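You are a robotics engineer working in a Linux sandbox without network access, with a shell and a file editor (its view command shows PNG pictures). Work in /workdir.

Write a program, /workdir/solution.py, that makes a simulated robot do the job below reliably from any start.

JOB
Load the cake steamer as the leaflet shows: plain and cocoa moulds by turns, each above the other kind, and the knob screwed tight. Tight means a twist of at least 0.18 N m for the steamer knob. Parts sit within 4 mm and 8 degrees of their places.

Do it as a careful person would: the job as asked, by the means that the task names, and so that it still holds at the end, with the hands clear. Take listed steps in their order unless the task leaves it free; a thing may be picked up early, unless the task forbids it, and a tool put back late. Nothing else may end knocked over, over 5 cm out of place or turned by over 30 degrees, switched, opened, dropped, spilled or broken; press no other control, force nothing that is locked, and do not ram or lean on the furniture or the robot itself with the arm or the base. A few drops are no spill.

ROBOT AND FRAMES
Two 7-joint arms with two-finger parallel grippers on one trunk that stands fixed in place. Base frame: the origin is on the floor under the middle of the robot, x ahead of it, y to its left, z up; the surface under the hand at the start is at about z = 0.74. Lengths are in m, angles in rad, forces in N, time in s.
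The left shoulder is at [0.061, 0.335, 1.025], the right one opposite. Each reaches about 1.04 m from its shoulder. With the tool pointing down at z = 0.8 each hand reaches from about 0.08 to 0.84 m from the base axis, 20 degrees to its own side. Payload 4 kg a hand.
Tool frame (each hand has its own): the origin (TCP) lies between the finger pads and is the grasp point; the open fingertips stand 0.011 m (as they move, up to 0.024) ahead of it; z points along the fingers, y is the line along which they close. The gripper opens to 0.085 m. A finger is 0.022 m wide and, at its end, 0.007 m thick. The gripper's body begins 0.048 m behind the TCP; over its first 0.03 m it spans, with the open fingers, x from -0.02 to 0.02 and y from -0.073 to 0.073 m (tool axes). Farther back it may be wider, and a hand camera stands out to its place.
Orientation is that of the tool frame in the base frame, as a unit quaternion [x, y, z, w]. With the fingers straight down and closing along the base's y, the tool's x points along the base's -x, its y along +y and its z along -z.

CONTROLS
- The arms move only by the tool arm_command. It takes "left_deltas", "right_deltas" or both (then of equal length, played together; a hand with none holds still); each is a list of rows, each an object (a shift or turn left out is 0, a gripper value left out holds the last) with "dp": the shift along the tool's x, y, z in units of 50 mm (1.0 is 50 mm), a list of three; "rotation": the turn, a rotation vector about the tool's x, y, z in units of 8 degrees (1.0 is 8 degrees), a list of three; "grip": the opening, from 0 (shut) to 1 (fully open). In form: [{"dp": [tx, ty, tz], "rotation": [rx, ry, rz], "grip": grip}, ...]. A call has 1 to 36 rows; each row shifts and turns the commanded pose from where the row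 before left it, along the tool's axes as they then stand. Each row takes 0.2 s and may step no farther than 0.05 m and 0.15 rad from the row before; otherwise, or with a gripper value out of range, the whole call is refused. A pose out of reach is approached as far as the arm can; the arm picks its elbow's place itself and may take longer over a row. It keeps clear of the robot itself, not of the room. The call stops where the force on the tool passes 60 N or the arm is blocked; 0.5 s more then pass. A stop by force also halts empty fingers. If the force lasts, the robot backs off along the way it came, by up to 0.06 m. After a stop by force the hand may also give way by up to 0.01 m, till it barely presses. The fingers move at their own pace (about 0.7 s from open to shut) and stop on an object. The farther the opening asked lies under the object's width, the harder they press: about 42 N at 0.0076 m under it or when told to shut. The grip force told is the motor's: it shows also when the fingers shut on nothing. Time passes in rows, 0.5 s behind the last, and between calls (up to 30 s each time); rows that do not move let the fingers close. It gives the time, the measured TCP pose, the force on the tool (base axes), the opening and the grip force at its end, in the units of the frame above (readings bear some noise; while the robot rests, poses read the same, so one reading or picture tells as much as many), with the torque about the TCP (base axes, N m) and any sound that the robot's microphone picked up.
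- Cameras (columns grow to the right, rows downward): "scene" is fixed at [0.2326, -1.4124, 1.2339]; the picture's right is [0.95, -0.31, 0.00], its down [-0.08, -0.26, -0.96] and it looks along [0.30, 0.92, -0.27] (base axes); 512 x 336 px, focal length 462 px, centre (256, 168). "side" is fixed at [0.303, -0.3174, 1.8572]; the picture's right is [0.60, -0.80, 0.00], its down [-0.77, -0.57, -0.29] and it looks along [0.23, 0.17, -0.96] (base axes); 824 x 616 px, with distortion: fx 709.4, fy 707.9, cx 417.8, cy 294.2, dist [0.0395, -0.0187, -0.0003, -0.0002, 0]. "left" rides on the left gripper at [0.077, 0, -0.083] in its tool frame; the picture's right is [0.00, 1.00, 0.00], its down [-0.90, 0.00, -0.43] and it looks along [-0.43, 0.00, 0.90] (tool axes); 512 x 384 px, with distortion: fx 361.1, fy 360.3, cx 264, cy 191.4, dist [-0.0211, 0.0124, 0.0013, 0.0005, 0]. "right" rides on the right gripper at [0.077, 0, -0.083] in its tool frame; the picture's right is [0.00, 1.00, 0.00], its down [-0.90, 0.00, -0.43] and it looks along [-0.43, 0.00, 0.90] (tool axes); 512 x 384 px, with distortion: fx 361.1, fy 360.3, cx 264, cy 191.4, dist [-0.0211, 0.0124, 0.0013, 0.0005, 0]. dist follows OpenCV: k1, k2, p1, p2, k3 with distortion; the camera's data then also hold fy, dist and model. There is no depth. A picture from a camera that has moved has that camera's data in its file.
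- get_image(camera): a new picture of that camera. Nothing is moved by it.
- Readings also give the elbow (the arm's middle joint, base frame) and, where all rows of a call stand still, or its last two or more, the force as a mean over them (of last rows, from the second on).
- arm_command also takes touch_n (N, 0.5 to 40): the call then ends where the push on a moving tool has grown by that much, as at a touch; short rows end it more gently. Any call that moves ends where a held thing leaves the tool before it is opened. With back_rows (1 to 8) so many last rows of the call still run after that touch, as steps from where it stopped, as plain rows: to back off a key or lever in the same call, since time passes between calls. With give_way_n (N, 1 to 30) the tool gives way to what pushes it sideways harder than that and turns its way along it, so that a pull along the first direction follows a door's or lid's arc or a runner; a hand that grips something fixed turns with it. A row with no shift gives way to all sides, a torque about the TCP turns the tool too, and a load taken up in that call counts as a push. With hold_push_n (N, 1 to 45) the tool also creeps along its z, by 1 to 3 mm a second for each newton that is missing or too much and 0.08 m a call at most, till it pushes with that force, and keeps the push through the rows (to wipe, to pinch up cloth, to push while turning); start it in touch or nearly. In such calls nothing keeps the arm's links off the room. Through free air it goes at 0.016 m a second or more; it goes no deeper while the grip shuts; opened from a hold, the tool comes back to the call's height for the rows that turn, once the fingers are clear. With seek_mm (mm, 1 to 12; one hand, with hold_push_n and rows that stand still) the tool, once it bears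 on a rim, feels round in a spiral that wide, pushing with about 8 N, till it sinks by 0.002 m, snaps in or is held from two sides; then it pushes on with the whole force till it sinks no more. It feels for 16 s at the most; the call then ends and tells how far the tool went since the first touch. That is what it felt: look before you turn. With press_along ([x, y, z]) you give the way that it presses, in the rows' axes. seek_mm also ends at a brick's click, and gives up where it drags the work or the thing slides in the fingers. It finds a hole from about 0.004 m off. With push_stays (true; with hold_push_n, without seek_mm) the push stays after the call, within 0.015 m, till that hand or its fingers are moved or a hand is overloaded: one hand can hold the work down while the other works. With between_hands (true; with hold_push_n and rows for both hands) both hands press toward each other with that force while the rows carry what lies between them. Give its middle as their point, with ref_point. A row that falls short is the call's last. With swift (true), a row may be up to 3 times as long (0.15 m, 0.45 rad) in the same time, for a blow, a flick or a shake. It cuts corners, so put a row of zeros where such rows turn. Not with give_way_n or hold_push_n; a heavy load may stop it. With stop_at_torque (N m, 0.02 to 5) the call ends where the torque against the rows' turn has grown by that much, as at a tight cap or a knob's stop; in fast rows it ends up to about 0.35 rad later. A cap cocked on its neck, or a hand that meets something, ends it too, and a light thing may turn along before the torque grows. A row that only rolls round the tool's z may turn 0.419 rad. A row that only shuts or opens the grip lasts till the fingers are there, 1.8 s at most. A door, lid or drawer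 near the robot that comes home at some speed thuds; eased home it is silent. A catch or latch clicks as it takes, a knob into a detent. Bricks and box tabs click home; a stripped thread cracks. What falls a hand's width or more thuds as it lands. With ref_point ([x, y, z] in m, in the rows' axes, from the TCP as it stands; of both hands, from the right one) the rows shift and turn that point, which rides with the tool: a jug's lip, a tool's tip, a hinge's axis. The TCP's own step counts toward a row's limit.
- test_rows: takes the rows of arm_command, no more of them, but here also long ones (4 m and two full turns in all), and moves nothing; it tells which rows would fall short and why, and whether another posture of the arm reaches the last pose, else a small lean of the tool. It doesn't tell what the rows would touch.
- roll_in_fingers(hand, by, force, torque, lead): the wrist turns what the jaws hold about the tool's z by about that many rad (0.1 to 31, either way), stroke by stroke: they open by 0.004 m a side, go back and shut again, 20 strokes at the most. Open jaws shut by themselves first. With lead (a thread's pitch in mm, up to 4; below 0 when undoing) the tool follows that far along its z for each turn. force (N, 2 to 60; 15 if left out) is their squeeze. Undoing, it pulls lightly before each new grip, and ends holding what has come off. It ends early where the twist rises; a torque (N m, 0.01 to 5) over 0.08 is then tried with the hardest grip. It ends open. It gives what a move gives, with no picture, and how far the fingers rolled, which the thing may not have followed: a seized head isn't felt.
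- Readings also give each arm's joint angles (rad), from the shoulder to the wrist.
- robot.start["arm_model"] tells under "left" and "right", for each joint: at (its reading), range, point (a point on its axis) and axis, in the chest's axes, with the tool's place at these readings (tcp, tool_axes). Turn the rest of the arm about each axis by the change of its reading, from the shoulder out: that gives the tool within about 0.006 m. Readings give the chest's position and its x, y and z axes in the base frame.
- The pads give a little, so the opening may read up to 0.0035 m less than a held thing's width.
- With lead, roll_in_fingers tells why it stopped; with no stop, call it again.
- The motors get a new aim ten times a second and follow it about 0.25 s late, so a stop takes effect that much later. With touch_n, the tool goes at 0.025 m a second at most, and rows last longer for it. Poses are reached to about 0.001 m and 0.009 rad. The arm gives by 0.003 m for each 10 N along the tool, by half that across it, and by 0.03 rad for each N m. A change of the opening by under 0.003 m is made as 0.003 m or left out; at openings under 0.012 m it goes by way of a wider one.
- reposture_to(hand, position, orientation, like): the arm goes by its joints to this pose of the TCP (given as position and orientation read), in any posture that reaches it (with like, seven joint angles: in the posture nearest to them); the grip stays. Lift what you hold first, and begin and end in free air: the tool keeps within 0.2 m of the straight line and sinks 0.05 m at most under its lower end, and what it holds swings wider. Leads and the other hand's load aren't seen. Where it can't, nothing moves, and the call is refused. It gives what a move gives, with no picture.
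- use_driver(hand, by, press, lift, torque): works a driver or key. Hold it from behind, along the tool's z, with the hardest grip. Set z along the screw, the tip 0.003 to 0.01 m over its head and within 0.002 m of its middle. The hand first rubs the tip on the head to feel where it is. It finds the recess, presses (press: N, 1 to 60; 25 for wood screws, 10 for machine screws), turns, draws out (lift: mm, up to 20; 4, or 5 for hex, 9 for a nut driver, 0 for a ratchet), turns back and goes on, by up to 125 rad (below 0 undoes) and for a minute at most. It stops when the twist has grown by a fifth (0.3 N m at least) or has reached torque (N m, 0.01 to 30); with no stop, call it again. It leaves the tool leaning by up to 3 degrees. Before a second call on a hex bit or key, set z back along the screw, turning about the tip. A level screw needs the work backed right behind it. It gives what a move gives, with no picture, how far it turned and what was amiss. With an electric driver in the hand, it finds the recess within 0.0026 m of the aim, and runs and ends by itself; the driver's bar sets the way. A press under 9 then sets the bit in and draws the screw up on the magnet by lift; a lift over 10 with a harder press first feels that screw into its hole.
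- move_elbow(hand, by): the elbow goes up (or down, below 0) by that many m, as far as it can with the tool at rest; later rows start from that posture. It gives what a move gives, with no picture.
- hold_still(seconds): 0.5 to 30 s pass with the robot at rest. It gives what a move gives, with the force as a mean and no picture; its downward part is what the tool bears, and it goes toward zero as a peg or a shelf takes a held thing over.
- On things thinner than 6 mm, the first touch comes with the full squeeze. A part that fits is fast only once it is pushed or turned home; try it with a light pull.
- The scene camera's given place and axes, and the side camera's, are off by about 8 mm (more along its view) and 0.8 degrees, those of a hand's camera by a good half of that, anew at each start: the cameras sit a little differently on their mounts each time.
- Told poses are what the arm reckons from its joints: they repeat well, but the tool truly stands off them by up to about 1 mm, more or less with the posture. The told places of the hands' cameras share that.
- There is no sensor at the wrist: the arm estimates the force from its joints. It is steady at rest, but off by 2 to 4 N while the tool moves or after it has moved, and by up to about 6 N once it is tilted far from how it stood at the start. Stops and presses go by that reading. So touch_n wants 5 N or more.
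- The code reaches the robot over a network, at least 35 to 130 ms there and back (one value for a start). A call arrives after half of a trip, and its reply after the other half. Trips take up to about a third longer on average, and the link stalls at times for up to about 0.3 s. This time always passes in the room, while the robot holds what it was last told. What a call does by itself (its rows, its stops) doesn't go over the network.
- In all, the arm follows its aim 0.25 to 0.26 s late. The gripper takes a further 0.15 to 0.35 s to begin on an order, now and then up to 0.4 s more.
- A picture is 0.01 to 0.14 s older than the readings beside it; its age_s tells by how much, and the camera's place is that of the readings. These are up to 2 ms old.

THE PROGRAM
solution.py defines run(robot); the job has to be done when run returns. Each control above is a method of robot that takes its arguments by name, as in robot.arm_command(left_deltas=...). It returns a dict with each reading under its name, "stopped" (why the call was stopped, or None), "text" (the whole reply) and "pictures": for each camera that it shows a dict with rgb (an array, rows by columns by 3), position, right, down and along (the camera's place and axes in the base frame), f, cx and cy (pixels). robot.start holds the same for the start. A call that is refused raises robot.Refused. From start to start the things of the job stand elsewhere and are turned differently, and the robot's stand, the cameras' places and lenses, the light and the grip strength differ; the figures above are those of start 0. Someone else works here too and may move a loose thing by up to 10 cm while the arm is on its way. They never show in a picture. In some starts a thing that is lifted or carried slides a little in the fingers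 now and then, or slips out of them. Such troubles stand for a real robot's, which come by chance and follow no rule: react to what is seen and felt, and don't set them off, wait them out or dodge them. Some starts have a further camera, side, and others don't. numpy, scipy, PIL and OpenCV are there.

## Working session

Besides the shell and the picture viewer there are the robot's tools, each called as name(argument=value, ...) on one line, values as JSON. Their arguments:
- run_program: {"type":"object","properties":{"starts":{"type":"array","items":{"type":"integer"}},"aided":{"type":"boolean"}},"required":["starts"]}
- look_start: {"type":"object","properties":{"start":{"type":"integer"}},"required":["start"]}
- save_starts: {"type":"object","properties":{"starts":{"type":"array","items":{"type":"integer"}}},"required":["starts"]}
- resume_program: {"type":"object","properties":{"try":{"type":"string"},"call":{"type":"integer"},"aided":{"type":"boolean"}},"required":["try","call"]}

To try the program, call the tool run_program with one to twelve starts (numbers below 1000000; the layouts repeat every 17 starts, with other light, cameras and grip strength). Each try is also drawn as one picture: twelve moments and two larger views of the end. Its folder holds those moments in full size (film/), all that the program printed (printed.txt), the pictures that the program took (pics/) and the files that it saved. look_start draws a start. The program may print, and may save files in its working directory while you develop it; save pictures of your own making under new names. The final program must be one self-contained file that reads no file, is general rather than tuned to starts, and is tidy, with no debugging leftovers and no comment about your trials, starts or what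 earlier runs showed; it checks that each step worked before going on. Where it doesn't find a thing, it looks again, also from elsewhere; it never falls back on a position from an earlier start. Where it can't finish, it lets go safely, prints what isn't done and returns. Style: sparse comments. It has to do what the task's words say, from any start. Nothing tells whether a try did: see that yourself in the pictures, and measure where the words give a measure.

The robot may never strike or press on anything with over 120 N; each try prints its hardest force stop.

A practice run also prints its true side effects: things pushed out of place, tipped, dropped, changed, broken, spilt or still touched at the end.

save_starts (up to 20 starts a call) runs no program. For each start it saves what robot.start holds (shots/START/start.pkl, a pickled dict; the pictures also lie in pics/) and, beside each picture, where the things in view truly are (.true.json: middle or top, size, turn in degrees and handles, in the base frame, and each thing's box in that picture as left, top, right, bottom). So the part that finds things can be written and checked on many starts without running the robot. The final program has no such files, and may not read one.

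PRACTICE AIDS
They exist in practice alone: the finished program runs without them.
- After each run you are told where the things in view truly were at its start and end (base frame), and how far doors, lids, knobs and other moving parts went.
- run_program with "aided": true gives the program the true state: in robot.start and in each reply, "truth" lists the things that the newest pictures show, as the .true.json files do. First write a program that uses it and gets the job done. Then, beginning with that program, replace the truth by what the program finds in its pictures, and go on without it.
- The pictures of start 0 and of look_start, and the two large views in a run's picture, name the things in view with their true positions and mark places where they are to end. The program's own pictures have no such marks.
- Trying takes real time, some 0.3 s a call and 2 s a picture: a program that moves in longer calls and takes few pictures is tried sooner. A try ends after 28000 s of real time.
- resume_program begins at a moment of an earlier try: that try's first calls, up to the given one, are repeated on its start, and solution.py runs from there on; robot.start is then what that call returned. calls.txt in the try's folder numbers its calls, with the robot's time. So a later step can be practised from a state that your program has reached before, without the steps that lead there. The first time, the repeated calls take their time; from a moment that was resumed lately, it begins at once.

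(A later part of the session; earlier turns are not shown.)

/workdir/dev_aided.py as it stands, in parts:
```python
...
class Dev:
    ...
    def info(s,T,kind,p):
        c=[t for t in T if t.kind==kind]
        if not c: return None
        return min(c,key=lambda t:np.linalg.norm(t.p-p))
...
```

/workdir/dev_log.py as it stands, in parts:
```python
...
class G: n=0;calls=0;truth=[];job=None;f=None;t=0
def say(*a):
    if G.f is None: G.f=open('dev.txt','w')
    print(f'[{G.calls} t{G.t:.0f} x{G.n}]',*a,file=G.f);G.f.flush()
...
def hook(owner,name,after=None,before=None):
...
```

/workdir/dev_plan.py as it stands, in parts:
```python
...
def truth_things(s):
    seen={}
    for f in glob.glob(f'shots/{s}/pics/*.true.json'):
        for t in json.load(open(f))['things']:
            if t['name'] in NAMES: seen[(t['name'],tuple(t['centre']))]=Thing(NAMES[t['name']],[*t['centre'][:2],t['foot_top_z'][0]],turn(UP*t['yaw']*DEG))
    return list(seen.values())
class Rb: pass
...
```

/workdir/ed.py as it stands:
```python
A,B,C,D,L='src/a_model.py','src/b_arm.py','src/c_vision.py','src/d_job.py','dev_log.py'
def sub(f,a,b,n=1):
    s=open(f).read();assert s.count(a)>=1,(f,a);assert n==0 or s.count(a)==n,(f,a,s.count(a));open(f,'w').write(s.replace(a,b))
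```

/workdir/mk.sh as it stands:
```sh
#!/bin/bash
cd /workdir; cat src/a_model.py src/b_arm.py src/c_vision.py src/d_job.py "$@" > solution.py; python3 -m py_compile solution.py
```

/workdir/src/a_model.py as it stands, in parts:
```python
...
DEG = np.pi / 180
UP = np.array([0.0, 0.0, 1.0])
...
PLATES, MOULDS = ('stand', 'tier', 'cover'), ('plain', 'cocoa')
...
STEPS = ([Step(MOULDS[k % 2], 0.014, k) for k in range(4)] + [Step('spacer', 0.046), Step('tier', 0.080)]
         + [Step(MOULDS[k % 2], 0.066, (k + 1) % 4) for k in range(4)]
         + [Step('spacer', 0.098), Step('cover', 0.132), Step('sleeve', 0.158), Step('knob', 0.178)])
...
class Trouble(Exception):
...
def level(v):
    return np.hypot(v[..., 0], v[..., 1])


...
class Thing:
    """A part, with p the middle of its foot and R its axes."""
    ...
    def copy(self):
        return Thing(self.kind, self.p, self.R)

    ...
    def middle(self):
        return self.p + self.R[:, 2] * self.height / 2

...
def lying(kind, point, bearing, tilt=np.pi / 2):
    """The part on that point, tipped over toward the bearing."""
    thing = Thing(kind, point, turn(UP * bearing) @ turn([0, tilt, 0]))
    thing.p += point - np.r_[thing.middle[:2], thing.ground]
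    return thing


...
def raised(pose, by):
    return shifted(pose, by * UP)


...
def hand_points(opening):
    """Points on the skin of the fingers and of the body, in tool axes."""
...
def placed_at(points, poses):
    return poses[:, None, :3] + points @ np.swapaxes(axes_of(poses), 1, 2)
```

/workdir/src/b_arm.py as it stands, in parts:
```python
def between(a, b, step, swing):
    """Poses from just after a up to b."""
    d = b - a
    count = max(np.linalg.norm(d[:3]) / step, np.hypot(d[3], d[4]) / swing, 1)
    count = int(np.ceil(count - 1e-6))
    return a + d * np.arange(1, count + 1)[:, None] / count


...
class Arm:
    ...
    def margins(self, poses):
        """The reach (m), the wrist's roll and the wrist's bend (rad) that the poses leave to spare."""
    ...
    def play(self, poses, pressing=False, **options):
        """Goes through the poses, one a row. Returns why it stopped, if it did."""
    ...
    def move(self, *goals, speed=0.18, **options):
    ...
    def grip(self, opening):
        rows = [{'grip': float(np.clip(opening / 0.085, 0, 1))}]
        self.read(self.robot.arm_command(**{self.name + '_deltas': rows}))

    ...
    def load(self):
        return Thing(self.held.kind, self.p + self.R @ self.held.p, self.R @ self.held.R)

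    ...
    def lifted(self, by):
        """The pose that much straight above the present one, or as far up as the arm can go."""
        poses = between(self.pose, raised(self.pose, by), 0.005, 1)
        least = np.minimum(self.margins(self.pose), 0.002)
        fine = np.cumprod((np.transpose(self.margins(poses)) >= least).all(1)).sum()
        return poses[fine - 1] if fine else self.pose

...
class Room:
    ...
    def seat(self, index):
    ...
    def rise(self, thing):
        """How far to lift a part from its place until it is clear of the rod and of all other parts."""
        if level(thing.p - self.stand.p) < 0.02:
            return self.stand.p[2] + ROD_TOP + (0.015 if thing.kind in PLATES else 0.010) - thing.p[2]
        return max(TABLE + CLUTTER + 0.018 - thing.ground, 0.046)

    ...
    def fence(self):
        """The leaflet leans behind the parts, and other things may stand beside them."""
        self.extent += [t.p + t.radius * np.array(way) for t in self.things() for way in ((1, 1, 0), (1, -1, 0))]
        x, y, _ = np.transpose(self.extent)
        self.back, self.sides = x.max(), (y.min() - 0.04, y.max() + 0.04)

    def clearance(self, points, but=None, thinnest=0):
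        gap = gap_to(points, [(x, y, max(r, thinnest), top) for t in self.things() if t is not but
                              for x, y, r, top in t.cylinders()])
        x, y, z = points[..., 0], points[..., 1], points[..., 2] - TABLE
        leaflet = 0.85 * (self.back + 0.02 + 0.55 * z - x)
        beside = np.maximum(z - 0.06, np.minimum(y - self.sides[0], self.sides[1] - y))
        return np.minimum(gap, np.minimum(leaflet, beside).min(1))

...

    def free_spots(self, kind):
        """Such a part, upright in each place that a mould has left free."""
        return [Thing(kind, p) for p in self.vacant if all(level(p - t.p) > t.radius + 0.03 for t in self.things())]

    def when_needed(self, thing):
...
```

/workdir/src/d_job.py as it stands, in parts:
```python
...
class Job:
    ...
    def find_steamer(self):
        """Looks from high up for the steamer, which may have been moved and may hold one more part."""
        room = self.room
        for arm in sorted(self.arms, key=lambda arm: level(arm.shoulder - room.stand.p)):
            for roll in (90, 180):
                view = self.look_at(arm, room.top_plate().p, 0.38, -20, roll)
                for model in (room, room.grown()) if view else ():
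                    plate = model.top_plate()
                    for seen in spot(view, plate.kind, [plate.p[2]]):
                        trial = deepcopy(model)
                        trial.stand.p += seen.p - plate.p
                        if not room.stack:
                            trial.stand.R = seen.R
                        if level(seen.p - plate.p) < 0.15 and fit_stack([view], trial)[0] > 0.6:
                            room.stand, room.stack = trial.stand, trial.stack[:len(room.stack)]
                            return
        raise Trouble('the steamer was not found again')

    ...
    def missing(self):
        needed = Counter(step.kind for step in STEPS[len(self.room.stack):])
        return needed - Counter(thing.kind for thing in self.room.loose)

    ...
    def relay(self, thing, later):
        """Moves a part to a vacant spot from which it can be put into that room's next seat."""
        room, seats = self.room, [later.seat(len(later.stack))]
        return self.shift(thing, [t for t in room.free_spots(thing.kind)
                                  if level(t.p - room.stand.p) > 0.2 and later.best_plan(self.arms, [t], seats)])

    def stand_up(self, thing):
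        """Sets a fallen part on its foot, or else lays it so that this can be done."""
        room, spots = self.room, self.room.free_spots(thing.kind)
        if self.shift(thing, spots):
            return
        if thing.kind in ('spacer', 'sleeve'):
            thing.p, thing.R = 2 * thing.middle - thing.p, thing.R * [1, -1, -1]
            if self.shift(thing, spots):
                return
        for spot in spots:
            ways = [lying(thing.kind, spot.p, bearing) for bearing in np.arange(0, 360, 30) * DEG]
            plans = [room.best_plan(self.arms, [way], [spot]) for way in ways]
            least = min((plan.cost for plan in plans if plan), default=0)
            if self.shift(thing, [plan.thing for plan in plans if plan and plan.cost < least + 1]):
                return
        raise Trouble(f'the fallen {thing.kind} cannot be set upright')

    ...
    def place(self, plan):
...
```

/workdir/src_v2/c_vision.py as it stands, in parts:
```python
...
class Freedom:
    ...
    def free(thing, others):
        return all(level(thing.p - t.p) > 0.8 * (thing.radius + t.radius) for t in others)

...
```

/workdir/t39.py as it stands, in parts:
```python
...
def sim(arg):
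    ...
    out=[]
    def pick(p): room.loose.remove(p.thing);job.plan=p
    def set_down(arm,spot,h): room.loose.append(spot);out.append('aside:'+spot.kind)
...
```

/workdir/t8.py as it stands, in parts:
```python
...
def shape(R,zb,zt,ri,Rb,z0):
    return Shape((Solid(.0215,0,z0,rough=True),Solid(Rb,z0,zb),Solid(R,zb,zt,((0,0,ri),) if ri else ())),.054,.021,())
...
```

```bash
cd /workdir && cat > dev_drop.py <<'E'


# practice only: makes parts fall, to exercise the recovery
MODE=None
class Done(BaseException): pass
def fallen_truth(): return [(t.kind,t.info['centre'],t.info['tilt']) for t in G.truth if t.info['tilt']>5]
hook(D,'recognise_fallen',lambda r,v,k,s:say('FALLEN',k,[(round(t.score,2),np.round(t.middle,3).tolist(),round(t.tilt/DEG)) for t in r]))
hook(Job,'stand_up',before=lambda job,t:say('STAND UP',t.kind,np.round(t.middle,3),round(t.tilt/DEG)))
hook(Job,'find_steamer',lambda r,job:say('TRUTH tilted',fallen_truth()))
def tip(job,thing,rng):
    room=job.room
    plans=[p for a in job.arms for p in room.plans(a,thing,thing) if p.cost<3]
    rng.shuffle(plans)
    for p in plans:
        a=p.arm;top=raised(p.pick,room.rise(thing)+.02)
        if room.route(a,raised(p.pick,room.rise(thing))) is None and np.linalg.norm(a.pose-a.home)<.1: continue
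        end=top.copy();end[4]+=-np.sign(top[4]+1e-3)*rng.uniform(62,80)*DEG
        way=between(top,end,1,.1)
        if abs(end[4])>56*DEG or np.min(a.margins(way))<0.002: continue
        if room.clearance(placed_at(np.vstack(hand_points(.06)),way),thing).min()<.006: continue
        job.pick(p);a.move(top,end);a.held=None;a.grip(thing.shape.width+.03);a.move(a.lifted(.05));say('TIPPED',thing.kind);job.plan=None
        return True
    say('cannot tip',thing.kind)
make_way0,go0=Job.make_way,Job.go
def make_way1(job):
    if not hasattr(G,'rng'):
        G.rng=np.random.default_rng(int(job.robot.start['pictures']['left']['rgb'].sum()));G.drops=0
        G.mode=MODE or ('tip','real')[G.rng.integers(2)];say('MODE',G.mode)
        if G.mode=='tip':
            for kind in ['spacer',G.rng.choice(['sleeve','knob']),G.rng.choice(['plain','cocoa'])]:
                things=[t for t in job.room.loose if t.kind==kind];G.rng.shuffle(things)
                any(tip(job,t,G.rng) for t in things)
            raise Trouble('tipped on purpose')
    make_way0(job)
    if G.mode=='tip' and len(job.room.stack)>=1: say('missing',job.missing());raise Done
def go1(job,arm,goal):
    if sys._getframe(1).f_code.co_name=='place' and G.mode=='real' and arm.held.kind not in PLATES and G.drops<4 and G.rng.random()<.4:
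        route=job.room.route(arm,goal);poses=[];here=arm.pose
        for g in route:
            if poses: poses.append(here)
            poses.extend(between(here,g,.036,.12));here=g
        k=G.rng.integers(len(poses)+1);G.drops+=1;poses=(poses+[here]*3)[:k+3];w=arm.held.shape.width
        if len(poses)>36: arm.play(poses[:-10]);k-=len(poses)-10;poses=poses[-10:]
        r0=arm.robot
        class R:
            def arm_command(s,**kw):
                kw[arm.name+'_deltas'][k]['grip']=(w+.012)/.085;return r0.arm_command(**kw)
        arm.robot=R();say('DROP',arm.held.kind,'row',k,np.round(poses[k][:3],3),'to go',round(level(poses[k][:3]-goal[:3]),3))
        try: arm.play(poses)
        finally: arm.robot=r0
    go0(job,arm,goal)
Job.make_way,Job.go=make_way1,go1
run1=run
def run(robot):
    try: run1(robot)
    except Done: pass
E
./mk.sh dev_log.py dev_drop.py && timeout 550 python3 t39.py 2>&1 | cut -c1-200
```

```text
Process ForkPoolWorker-2:
Traceback (most recent call last):
  File "/workdir/t39.py", line 14, in sim
    job.make_way();seat=room.seat(i)
    ~~~~~~~~~~~~^^
  File "/workdir/solution.py", line 1569, in make_way1
    if G.mode=='tip' and len(job.room.stack)>=1: say('missing',job.missing());raise Done
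                                                                              ^^^^^^^^^^
solution.Done
Process ForkPoolWorker-3:
Traceback (most recent call last):
  File "/workdir/t39.py", line 14, in sim
    job.make_way();seat=room.seat(i)
    ~~~~~~~~~~~~^^
  File "/workdir/solution.py", line 1569, in make_way1
    if G.mode=='tip' and len(job.room.stack)>=1: say('missing',job.missing());raise Done
                                                                              ^^^^^^^^^^
solution.Done
multiprocessing.pool.RemoteTraceback: 
"""
Traceback (most recent call last):
  File "/workdir/t39.py", line 15, in sim
    p=room.best_plan(job.arms,[t for t in room.loose if t.kind==seat.kind],[seat])
  File "/workdir/solution.py", line 509, in best_plan
    plans = [p for arm in arms for thing in things for seat in seats for p in self.plans(arm, thing, seat)]
                                                                              ~~~~~~~~~~^^^^^^^^^^^^^^^^^^
  File "/workdir/solution.py", line 490, in plans
    second += self.strain_of(arm, grip_pose(shape, seat.p, places[:, 3] - 80 * DEG, lean), 0.04, 0)
                                  ~~~~~~~~~^^^^^^^^^^^^^^^^^^^^^^^^^^^^^^^^^^^^^^^^^^^^^^
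  File "/workdir/solution.py", line 164, in grip_pose
    point = foot + UP * (shape.hold + (0.011 - abs(across)) * abs(np.sin(lean)))
                   ~~~^~~~~~~~~~~~~~~~~~~~~~~~~~~~~~~~~~~~~~~~~~~~~~~~~~~~~~~~~~
ValueError: operands could not be broadcast together with shapes (3,) (45,) 
"""

The above exception was the direct cause of the following exception:

Traceback (most recent call last):
  File "/workdir/t39.py", line 29, in <module>
    for r in Pool(2).imap(sim,args):
             ~~~~~~~~~~~~^^^^^^^^^^
ValueError: operands could not be broadcast together with shapes (3,) (45,) 
```

```bash
cd /workdir && python3 - <<'E'
from ed import *
sub(B,"places[:, 3] - 80 * DEG, lean), 0.04, 0)","places[:, 3] - 80 * DEG, lean[0]), 0.04, 0)")
sub('t39.py',"def pick(p): room.loose.remove(p.thing);job.plan=p","def pick(p): room.loose.remove(p.thing);job.plan=p;room.tried=[]")
E
./mk.sh && cat > t46.py <<'E'
from dev_plan import *
from multiprocessing import Pool
def sim(seed):
    rng=np.random.default_rng(seed);s=seed%17
    rb=Rb();rb.start=pickle.load(open(f'shots/{s}/start.pkl','rb'));job=Job(rb);room=job.room;T=truth_things(s)
    room.stand=[t for t in T if t.kind=='stand'][0];room.loose=[t for t in T if t.kind!='stand'];room.fence()
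    for a in job.arms: a.pose=a.home;a.opening=.085
    step=rng.choice([0,1,2,3,4,6,7,8,9,10,12,13])
    for i in range(step+1):
        c=[t for t in room.loose if t.kind==STEPS[i].kind];t=c[rng.integers(len(c))];room.loose.remove(t)
        if t.kind in MOULDS: room.vacant.append(t.p)
        if i<step: room.stack.append(room.seat(i))
    for _ in range(100):
        p=t.p+(room.stand.p-t.p)*rng.uniform(0,.8)+np.r_[rng.normal(0,.05,2),0];p[2]=.742
        f=lying(t.kind,p,rng.uniform(0,6.28),np.pi if t.kind in MOULDS and rng.random()<.25 else np.pi/2)
        if all(level(p-q.p)>q.radius+f.radius+.003 for q in room.things()) and p[0]<room.back: break
    room.loose.append(f);out=[]
    def pick(p): room.loose.remove(p.thing);job.plan=p;out.append(f'{p.arm.name[0]} c{p.cost:.1f} l{p.pick[4]/DEG:.0f}>{p.place[4]/DEG:.0f} t{p.seat.tilt/DEG:.0f}')
    def set_down(arm,spot,h): room.loose.append(spot)
    job.pick,job.set_down=pick,set_down;t0=time.time()
    try:
        while any(t.fallen for t in room.loose): job.stand_up(next(t for t in room.loose if t.fallen))
    except Trouble as e: out.append('FAIL')
    return seed,step,f.kind,round(f.tilt/DEG),np.round(p[:2],2),f'ds {level(p-room.stand.p):.2f} near {min(level(p-q.p)-q.radius-f.radius for q in room.things() if q is not f and level(p-q.p)>0):.3f}',out,f'{time.time()-t0:.0f}s'
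if __name__=='__main__':
    for r in Pool(2).imap(sim,range(int(sys.argv[1]),int(sys.argv[2]))): print(*r,flush=True)
E
timeout 200 python3 t39.py 2>&1 | cut -c1-160; timeout 350 python3 t46.py 0 50
```

```text
0 (0, 0) [ 0.65 -0.14] ['tier r35 c1.3 gap15', 'cover r-20 c0.5 gap15']
1 (0, 0) [ 0.68 -0.04] ['aside:knob', 'tier l-32 c1.8 gap15', 'cover r-20 c0.5 gap15']
2 (0, 0) [ 0.62 -0.06] ['tier l35 c1.5 gap15', 'cover r-20 c0.5 gap15']
3 (0, 0) [ 0.65 -0.08] ['tier l-32 c1.7 gap15', 'cover r-20 c0.5 gap15']
4 (0, 0) [ 0.67 -0.06] ['tier l-32 c1.7 gap15', 'cover r-20 c0.6 gap15']
5 (0, 0) [ 0.65 -0.  ] ['tier l35 c1.6 gap15', 'cover r-20 c0.5 gap15']
6 (0, 0) [ 0.6  -0.08] ['tier l-32 c1.7 gap15', 'cover r-20 c0.5 gap15']
7 (0, 0) [ 0.54 -0.06] ['tier l35 c1.6 gap15', 'cover r-20 c0.5 gap15']
8 (0, 0) [0.63 0.03] ['tier l35 c1.8 gap14', 'cover r-20 c0.5 gap15']
9 (0, 0) [ 0.65 -0.05] ['tier l-32 c1.7 gap15', 'cover r-20 c0.5 gap15']
10 (0, 0) [ 0.6  -0.12] ['tier r35 c1.3 gap15', 'cover r-20 c0.5 gap15']
11 (0, 0) [ 0.62 -0.09] ['aside:sleeve', 'tier l35 c1.5 gap15', 'cover r-20 c0.5 gap15']
12 (0, 0) [ 0.62 -0.01] ['tier l35 c1.4 gap15', 'cover r-20 c0.5 gap15']
13 (0, 0) [0.65 0.  ] ['tier l-32 c1.8 gap15', 'cover r-20 c0.6 gap15']
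14 (0, 0) [ 0.62 -0.06] ['tier l35 c1.7 gap15', 'cover r-20 c0.5 gap15']
15 (0, 0) [ 0.6  -0.06] ['tier l-32 c1.7 gap15', 'cover r-20 c0.5 gap15']
16 (0, 0) [ 0.56 -0.05] ['tier l-32 c1.7 gap15', 'cover r-20 c0.5 gap15']
0 12 sleeve 90 [ 0.72 -0.03] ds 0.13 near 0.035 ['l c0.8 l-55>35 t0'] 5s
1 6 plain 90 [0.65 0.23] ds 0.27 near 0.006 ['l c0.2 l-5>-5 t90', 'r c0.7 l-45>45 t0'] 8s
2 12 sleeve 90 [0.74 0.03] ds 0.14 near 0.047 ['FAIL'] 37s
3 10 spacer 90 [0.65 0.11] ds 0.19 near 0.057 ['l c1.5 l35>-55 t0'] 2s
4 9 cocoa 90 [0.7  0.12] ds 0.18 near 0.035 ['r c0.9 l-45>45 t0'] 2s
5 9 cocoa 180 [ 0.57 -0.22] ds 0.24 near -0.034 ['r c0.8 l-55>35 t90', 'r c0.3 l-45>45 t0'] 6s
6 6 plain 90 [ 0.58 -0.31] ds 0.23 near 0.022 ['r c0.1 l-5>-5 t90', 'r c1.0 l-45>45 t0'] 3s
7 13 knob 90 [ 0.63 -0.17] ds 0.15 near 0.047 ['r c0.9 l-55>35 t0'] 3s
8 9 cocoa 180 [ 0.72 -0.08] ds 0.15 near 0.036 ['r c1.3 l35>-55 t90', 'r c0.5 l-45>45 t0'] 15s
9 6 plain 180 [ 0.59 -0.19] ds 0.15 near 0.024 ['r c1.2 l35>-55 t90', 'r c0.5 l-45>45 t0'] 7s
10 10 spacer 90 [0.65 0.04] ds 0.18 near 0.073 ['r c2.2 l35>-55 t0'] 4s
11 1 cocoa 180 [ 0.54 -0.19] ds 0.13 near 0.013 ['l c1.1 l-45>45 t90', 'l c2.2 l45>-45 t0'] 6s
12 8 plain 90 [ 0.47 -0.33] ds 0.35 near 0.083 ['r c0.7 l-45>45 t0'] 1s
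13 12 sleeve 90 [0.84 0.25] ds 0.31 near 0.212 ['l c0.4 l-25>-25 t90', 'r c1.3 l35>-55 t0'] 7s
14 1 cocoa 90 [ 0.49 -0.16] ds 0.17 near 0.054 ['l c4.7 l35>-55 t0'] 2s
15 13 knob 90 [ 0.74 -0.14] ds 0.16 near 0.057 ['r c3.2 l-5>-5 t90', 'r c0.9 l-55>35 t0'] 6s
16 7 cocoa 180 [0.52 0.07] ds 0.12 near 0.009 ['r c2.0 l-55>35 t90', 'r c0.4 l-45>45 t0'] 12s
17 9 cocoa 180 [ 0.45 -0.41] ds 0.33 near -0.014 ['r c0.3 l-45>45 t90', 'r c0.8 l-55>35 t0'] 6s
18 12 sleeve 90 [0.71 0.07] ds 0.11 near 0.016 ['FAIL'] 34s
19 8 plain 90 [0.46 0.19] ds 0.30 near 0.082 ['l c0.5 l-5>-5 t90', 'l c1.1 l45>-45 t0'] 4s
20 12 sleeve 90 [ 0.73 -0.  ] ds 0.11 near 0.014 ['FAIL'] 43s
21 3 cocoa 180 [ 0.7  -0.27] ds 0.22 near -0.028 ['r c0.3 l-45>45 t90', 'r c1.5 l-45>45 t0'] 4s
22 10 spacer 90 [ 0.68 -0.16] ds 0.17 near 0.072 ['l c0.9 l-45>45 t0'] 3s
23 0 plain 90 [ 0.54 -0.27] ds 0.20 near 0.003 ['FAIL'] 3s
24 4 spacer 90 [ 0.61 -0.19] ds 0.15 near 0.058 ['r c1.1 l35>-55 t0'] 1s
25 7 cocoa 180 [0.75 0.27] ds 0.27 near 0.061 ['l c0.3 l-45>45 t90', 'l c1.4 l-45>45 t0'] 5s
26 12 sleeve 90 [0.77 0.  ] ds 0.13 near 0.037 ['FAIL'] 36s
27 0 plain 90 [ 0.54 -0.52] ds 0.40 near 0.032 ['FAIL'] 0s
28 8 plain 90 [0.56 0.22] ds 0.32 near 0.060 ['l c1.0 l25>25 t90', 'r c0.4 l-45>45 t0'] 6s
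29 13 knob 90 [ 0.71 -0.16] ds 0.17 near 0.069 ['r c0.8 l-15>-15 t90', 'l c1.0 l-55>35 t0'] 9s
30 1 cocoa 90 [ 0.53 -0.19] ds 0.22 near 0.077 ['r c1.2 l-45>45 t0'] 0s
31 7 cocoa 90 [0.6  0.07] ds 0.13 near 0.017 ['l c0.3 l-45>45 t0'] 2s
32 12 sleeve 90 [0.57 0.1 ] ds 0.17 near 0.070 ['l c0.8 l-55>35 t0'] 4s
33 12 sleeve 90 [0.7  0.03] ds 0.16 near 0.066 ['l c0.3 l-5>-5 t90', 'l c0.9 l-55>35 t0'] 8s
34 0 plain 90 [ 0.74 -0.04] ds 0.14 near 0.022 ['l c4.1 l35>-55 t0'] 0s
35 1 cocoa 90 [ 0.52 -0.17] ds 0.21 near 0.102 ['r c0.9 l45>-45 t0'] 0s
36 4 spacer 90 [ 0.71 -0.16] ds 0.13 near 0.041 ['r c0.5 l-5>-5 t90', 'l c2.9 l35>-55 t0'] 11s
37 1 cocoa 90 [ 0.61 -0.28] ds 0.21 near 0.005 ['r c3.5 l35>-55 t0'] 0s
38 2 plain 180 [0.57 0.17] ds 0.25 near 0.028 ['l c0.8 l-55>35 t90', 'l c1.6 l-45>45 t0'] 10s
39 13 knob 90 [ 0.76 -0.07] ds 0.13 near 0.032 ['FAIL'] 32s
40 7 cocoa 180 [0.56 0.08] ds 0.16 near 0.052 ['l c0.8 l-45>45 t90', 'l c1.0 l45>-45 t0'] 8s
41 8 plain 90 [0.58 0.07] ds 0.13 near 0.018 ['FAIL'] 25s
42 1 cocoa 90 [ 0.7  -0.12] ds 0.17 near -0.025 ['r c0.2 l-5>-5 t90', 'r c0.7 l45>-45 t0'] 4s
43 7 cocoa 90 [ 0.56 -0.17] ds 0.15 near 0.039 ['r c0.1 l-25>-25 t90', 'r c0.4 l-45>45 t0'] 5s
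44 9 cocoa 90 [0.56 0.03] ds 0.16 near 0.050 ['r c0.8 l-45>45 t0'] 3s
45 13 knob 90 [ 0.71 -0.2 ] ds 0.14 near 0.044 ['r c0.6 l5>5 t90', 'r c1.2 l35>-55 t0'] 6s
46 7 cocoa 90 [ 0.47 -0.15] ds 0.21 near 0.085 ['r c0.4 l-45>45 t0'] 1s
47 1 cocoa 90 [ 0.74 -0.11] ds 0.14 near 0.032 ['r c0.3 l-15>-15 t90', 'r c2.3 l35>-55 t0'] 3s
48 1 cocoa 90 [0.71 0.04] ds 0.14 near 0.023 ['l c0.7 l-15>-15 t90', 'l c1.3 l-45>45 t0'] 3s
49 0 plain 90 [0.51 0.3 ] ds 0.37 near 0.024 ['FAIL'] 0s
```

```bash
cd /workdir && python3 - <<'E'
from ed import *
sub(B,'''    def free_spots(self, kind):
        """Such a part, upright in each place that a mould has left free."""
        return [Thing(kind, p) for p in self.vacant if all(level(p - t.p) > t.radius + 0.03 for t in self.things())]
''','''    def free_spots(self, thing):
        """The part, upright in each place that a mould has left free."""
        others = [t for t in self.things() if t is not thing or not t.fallen]
        return [Thing(thing.kind, p) for p in self.vacant if all(level(p - t.middle) > t.radius + 0.03 for t in others)]
''')
sub(D,"room.free_spots(thing.kind)\n                                  if","room.free_spots(thing)\n                                  if")
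sub(D,'''        room, spots = self.room, self.room.free_spots(thing.kind)
''','''        room = self.room
        spots = room.free_spots(thing)
        if len(spots) < 3:
            spots.append(Thing(thing.kind, np.r_[thing.middle[:2], thing.ground]))
''')
E
./mk.sh && for s in 23 27 49; do python3 t46.py $s $((s+1)); done; ./mk.sh dev_log.py dev_drop.py
```

```text
23 0 plain 90 [ 0.54 -0.27] ds 0.20 near 0.003 ['FAIL'] 6s
27 0 plain 90 [ 0.54 -0.52] ds 0.40 near 0.032 ['FAIL'] 3s
49 0 plain 90 [0.51 0.3 ] ds 0.37 near 0.024 ['FAIL'] 5s
```

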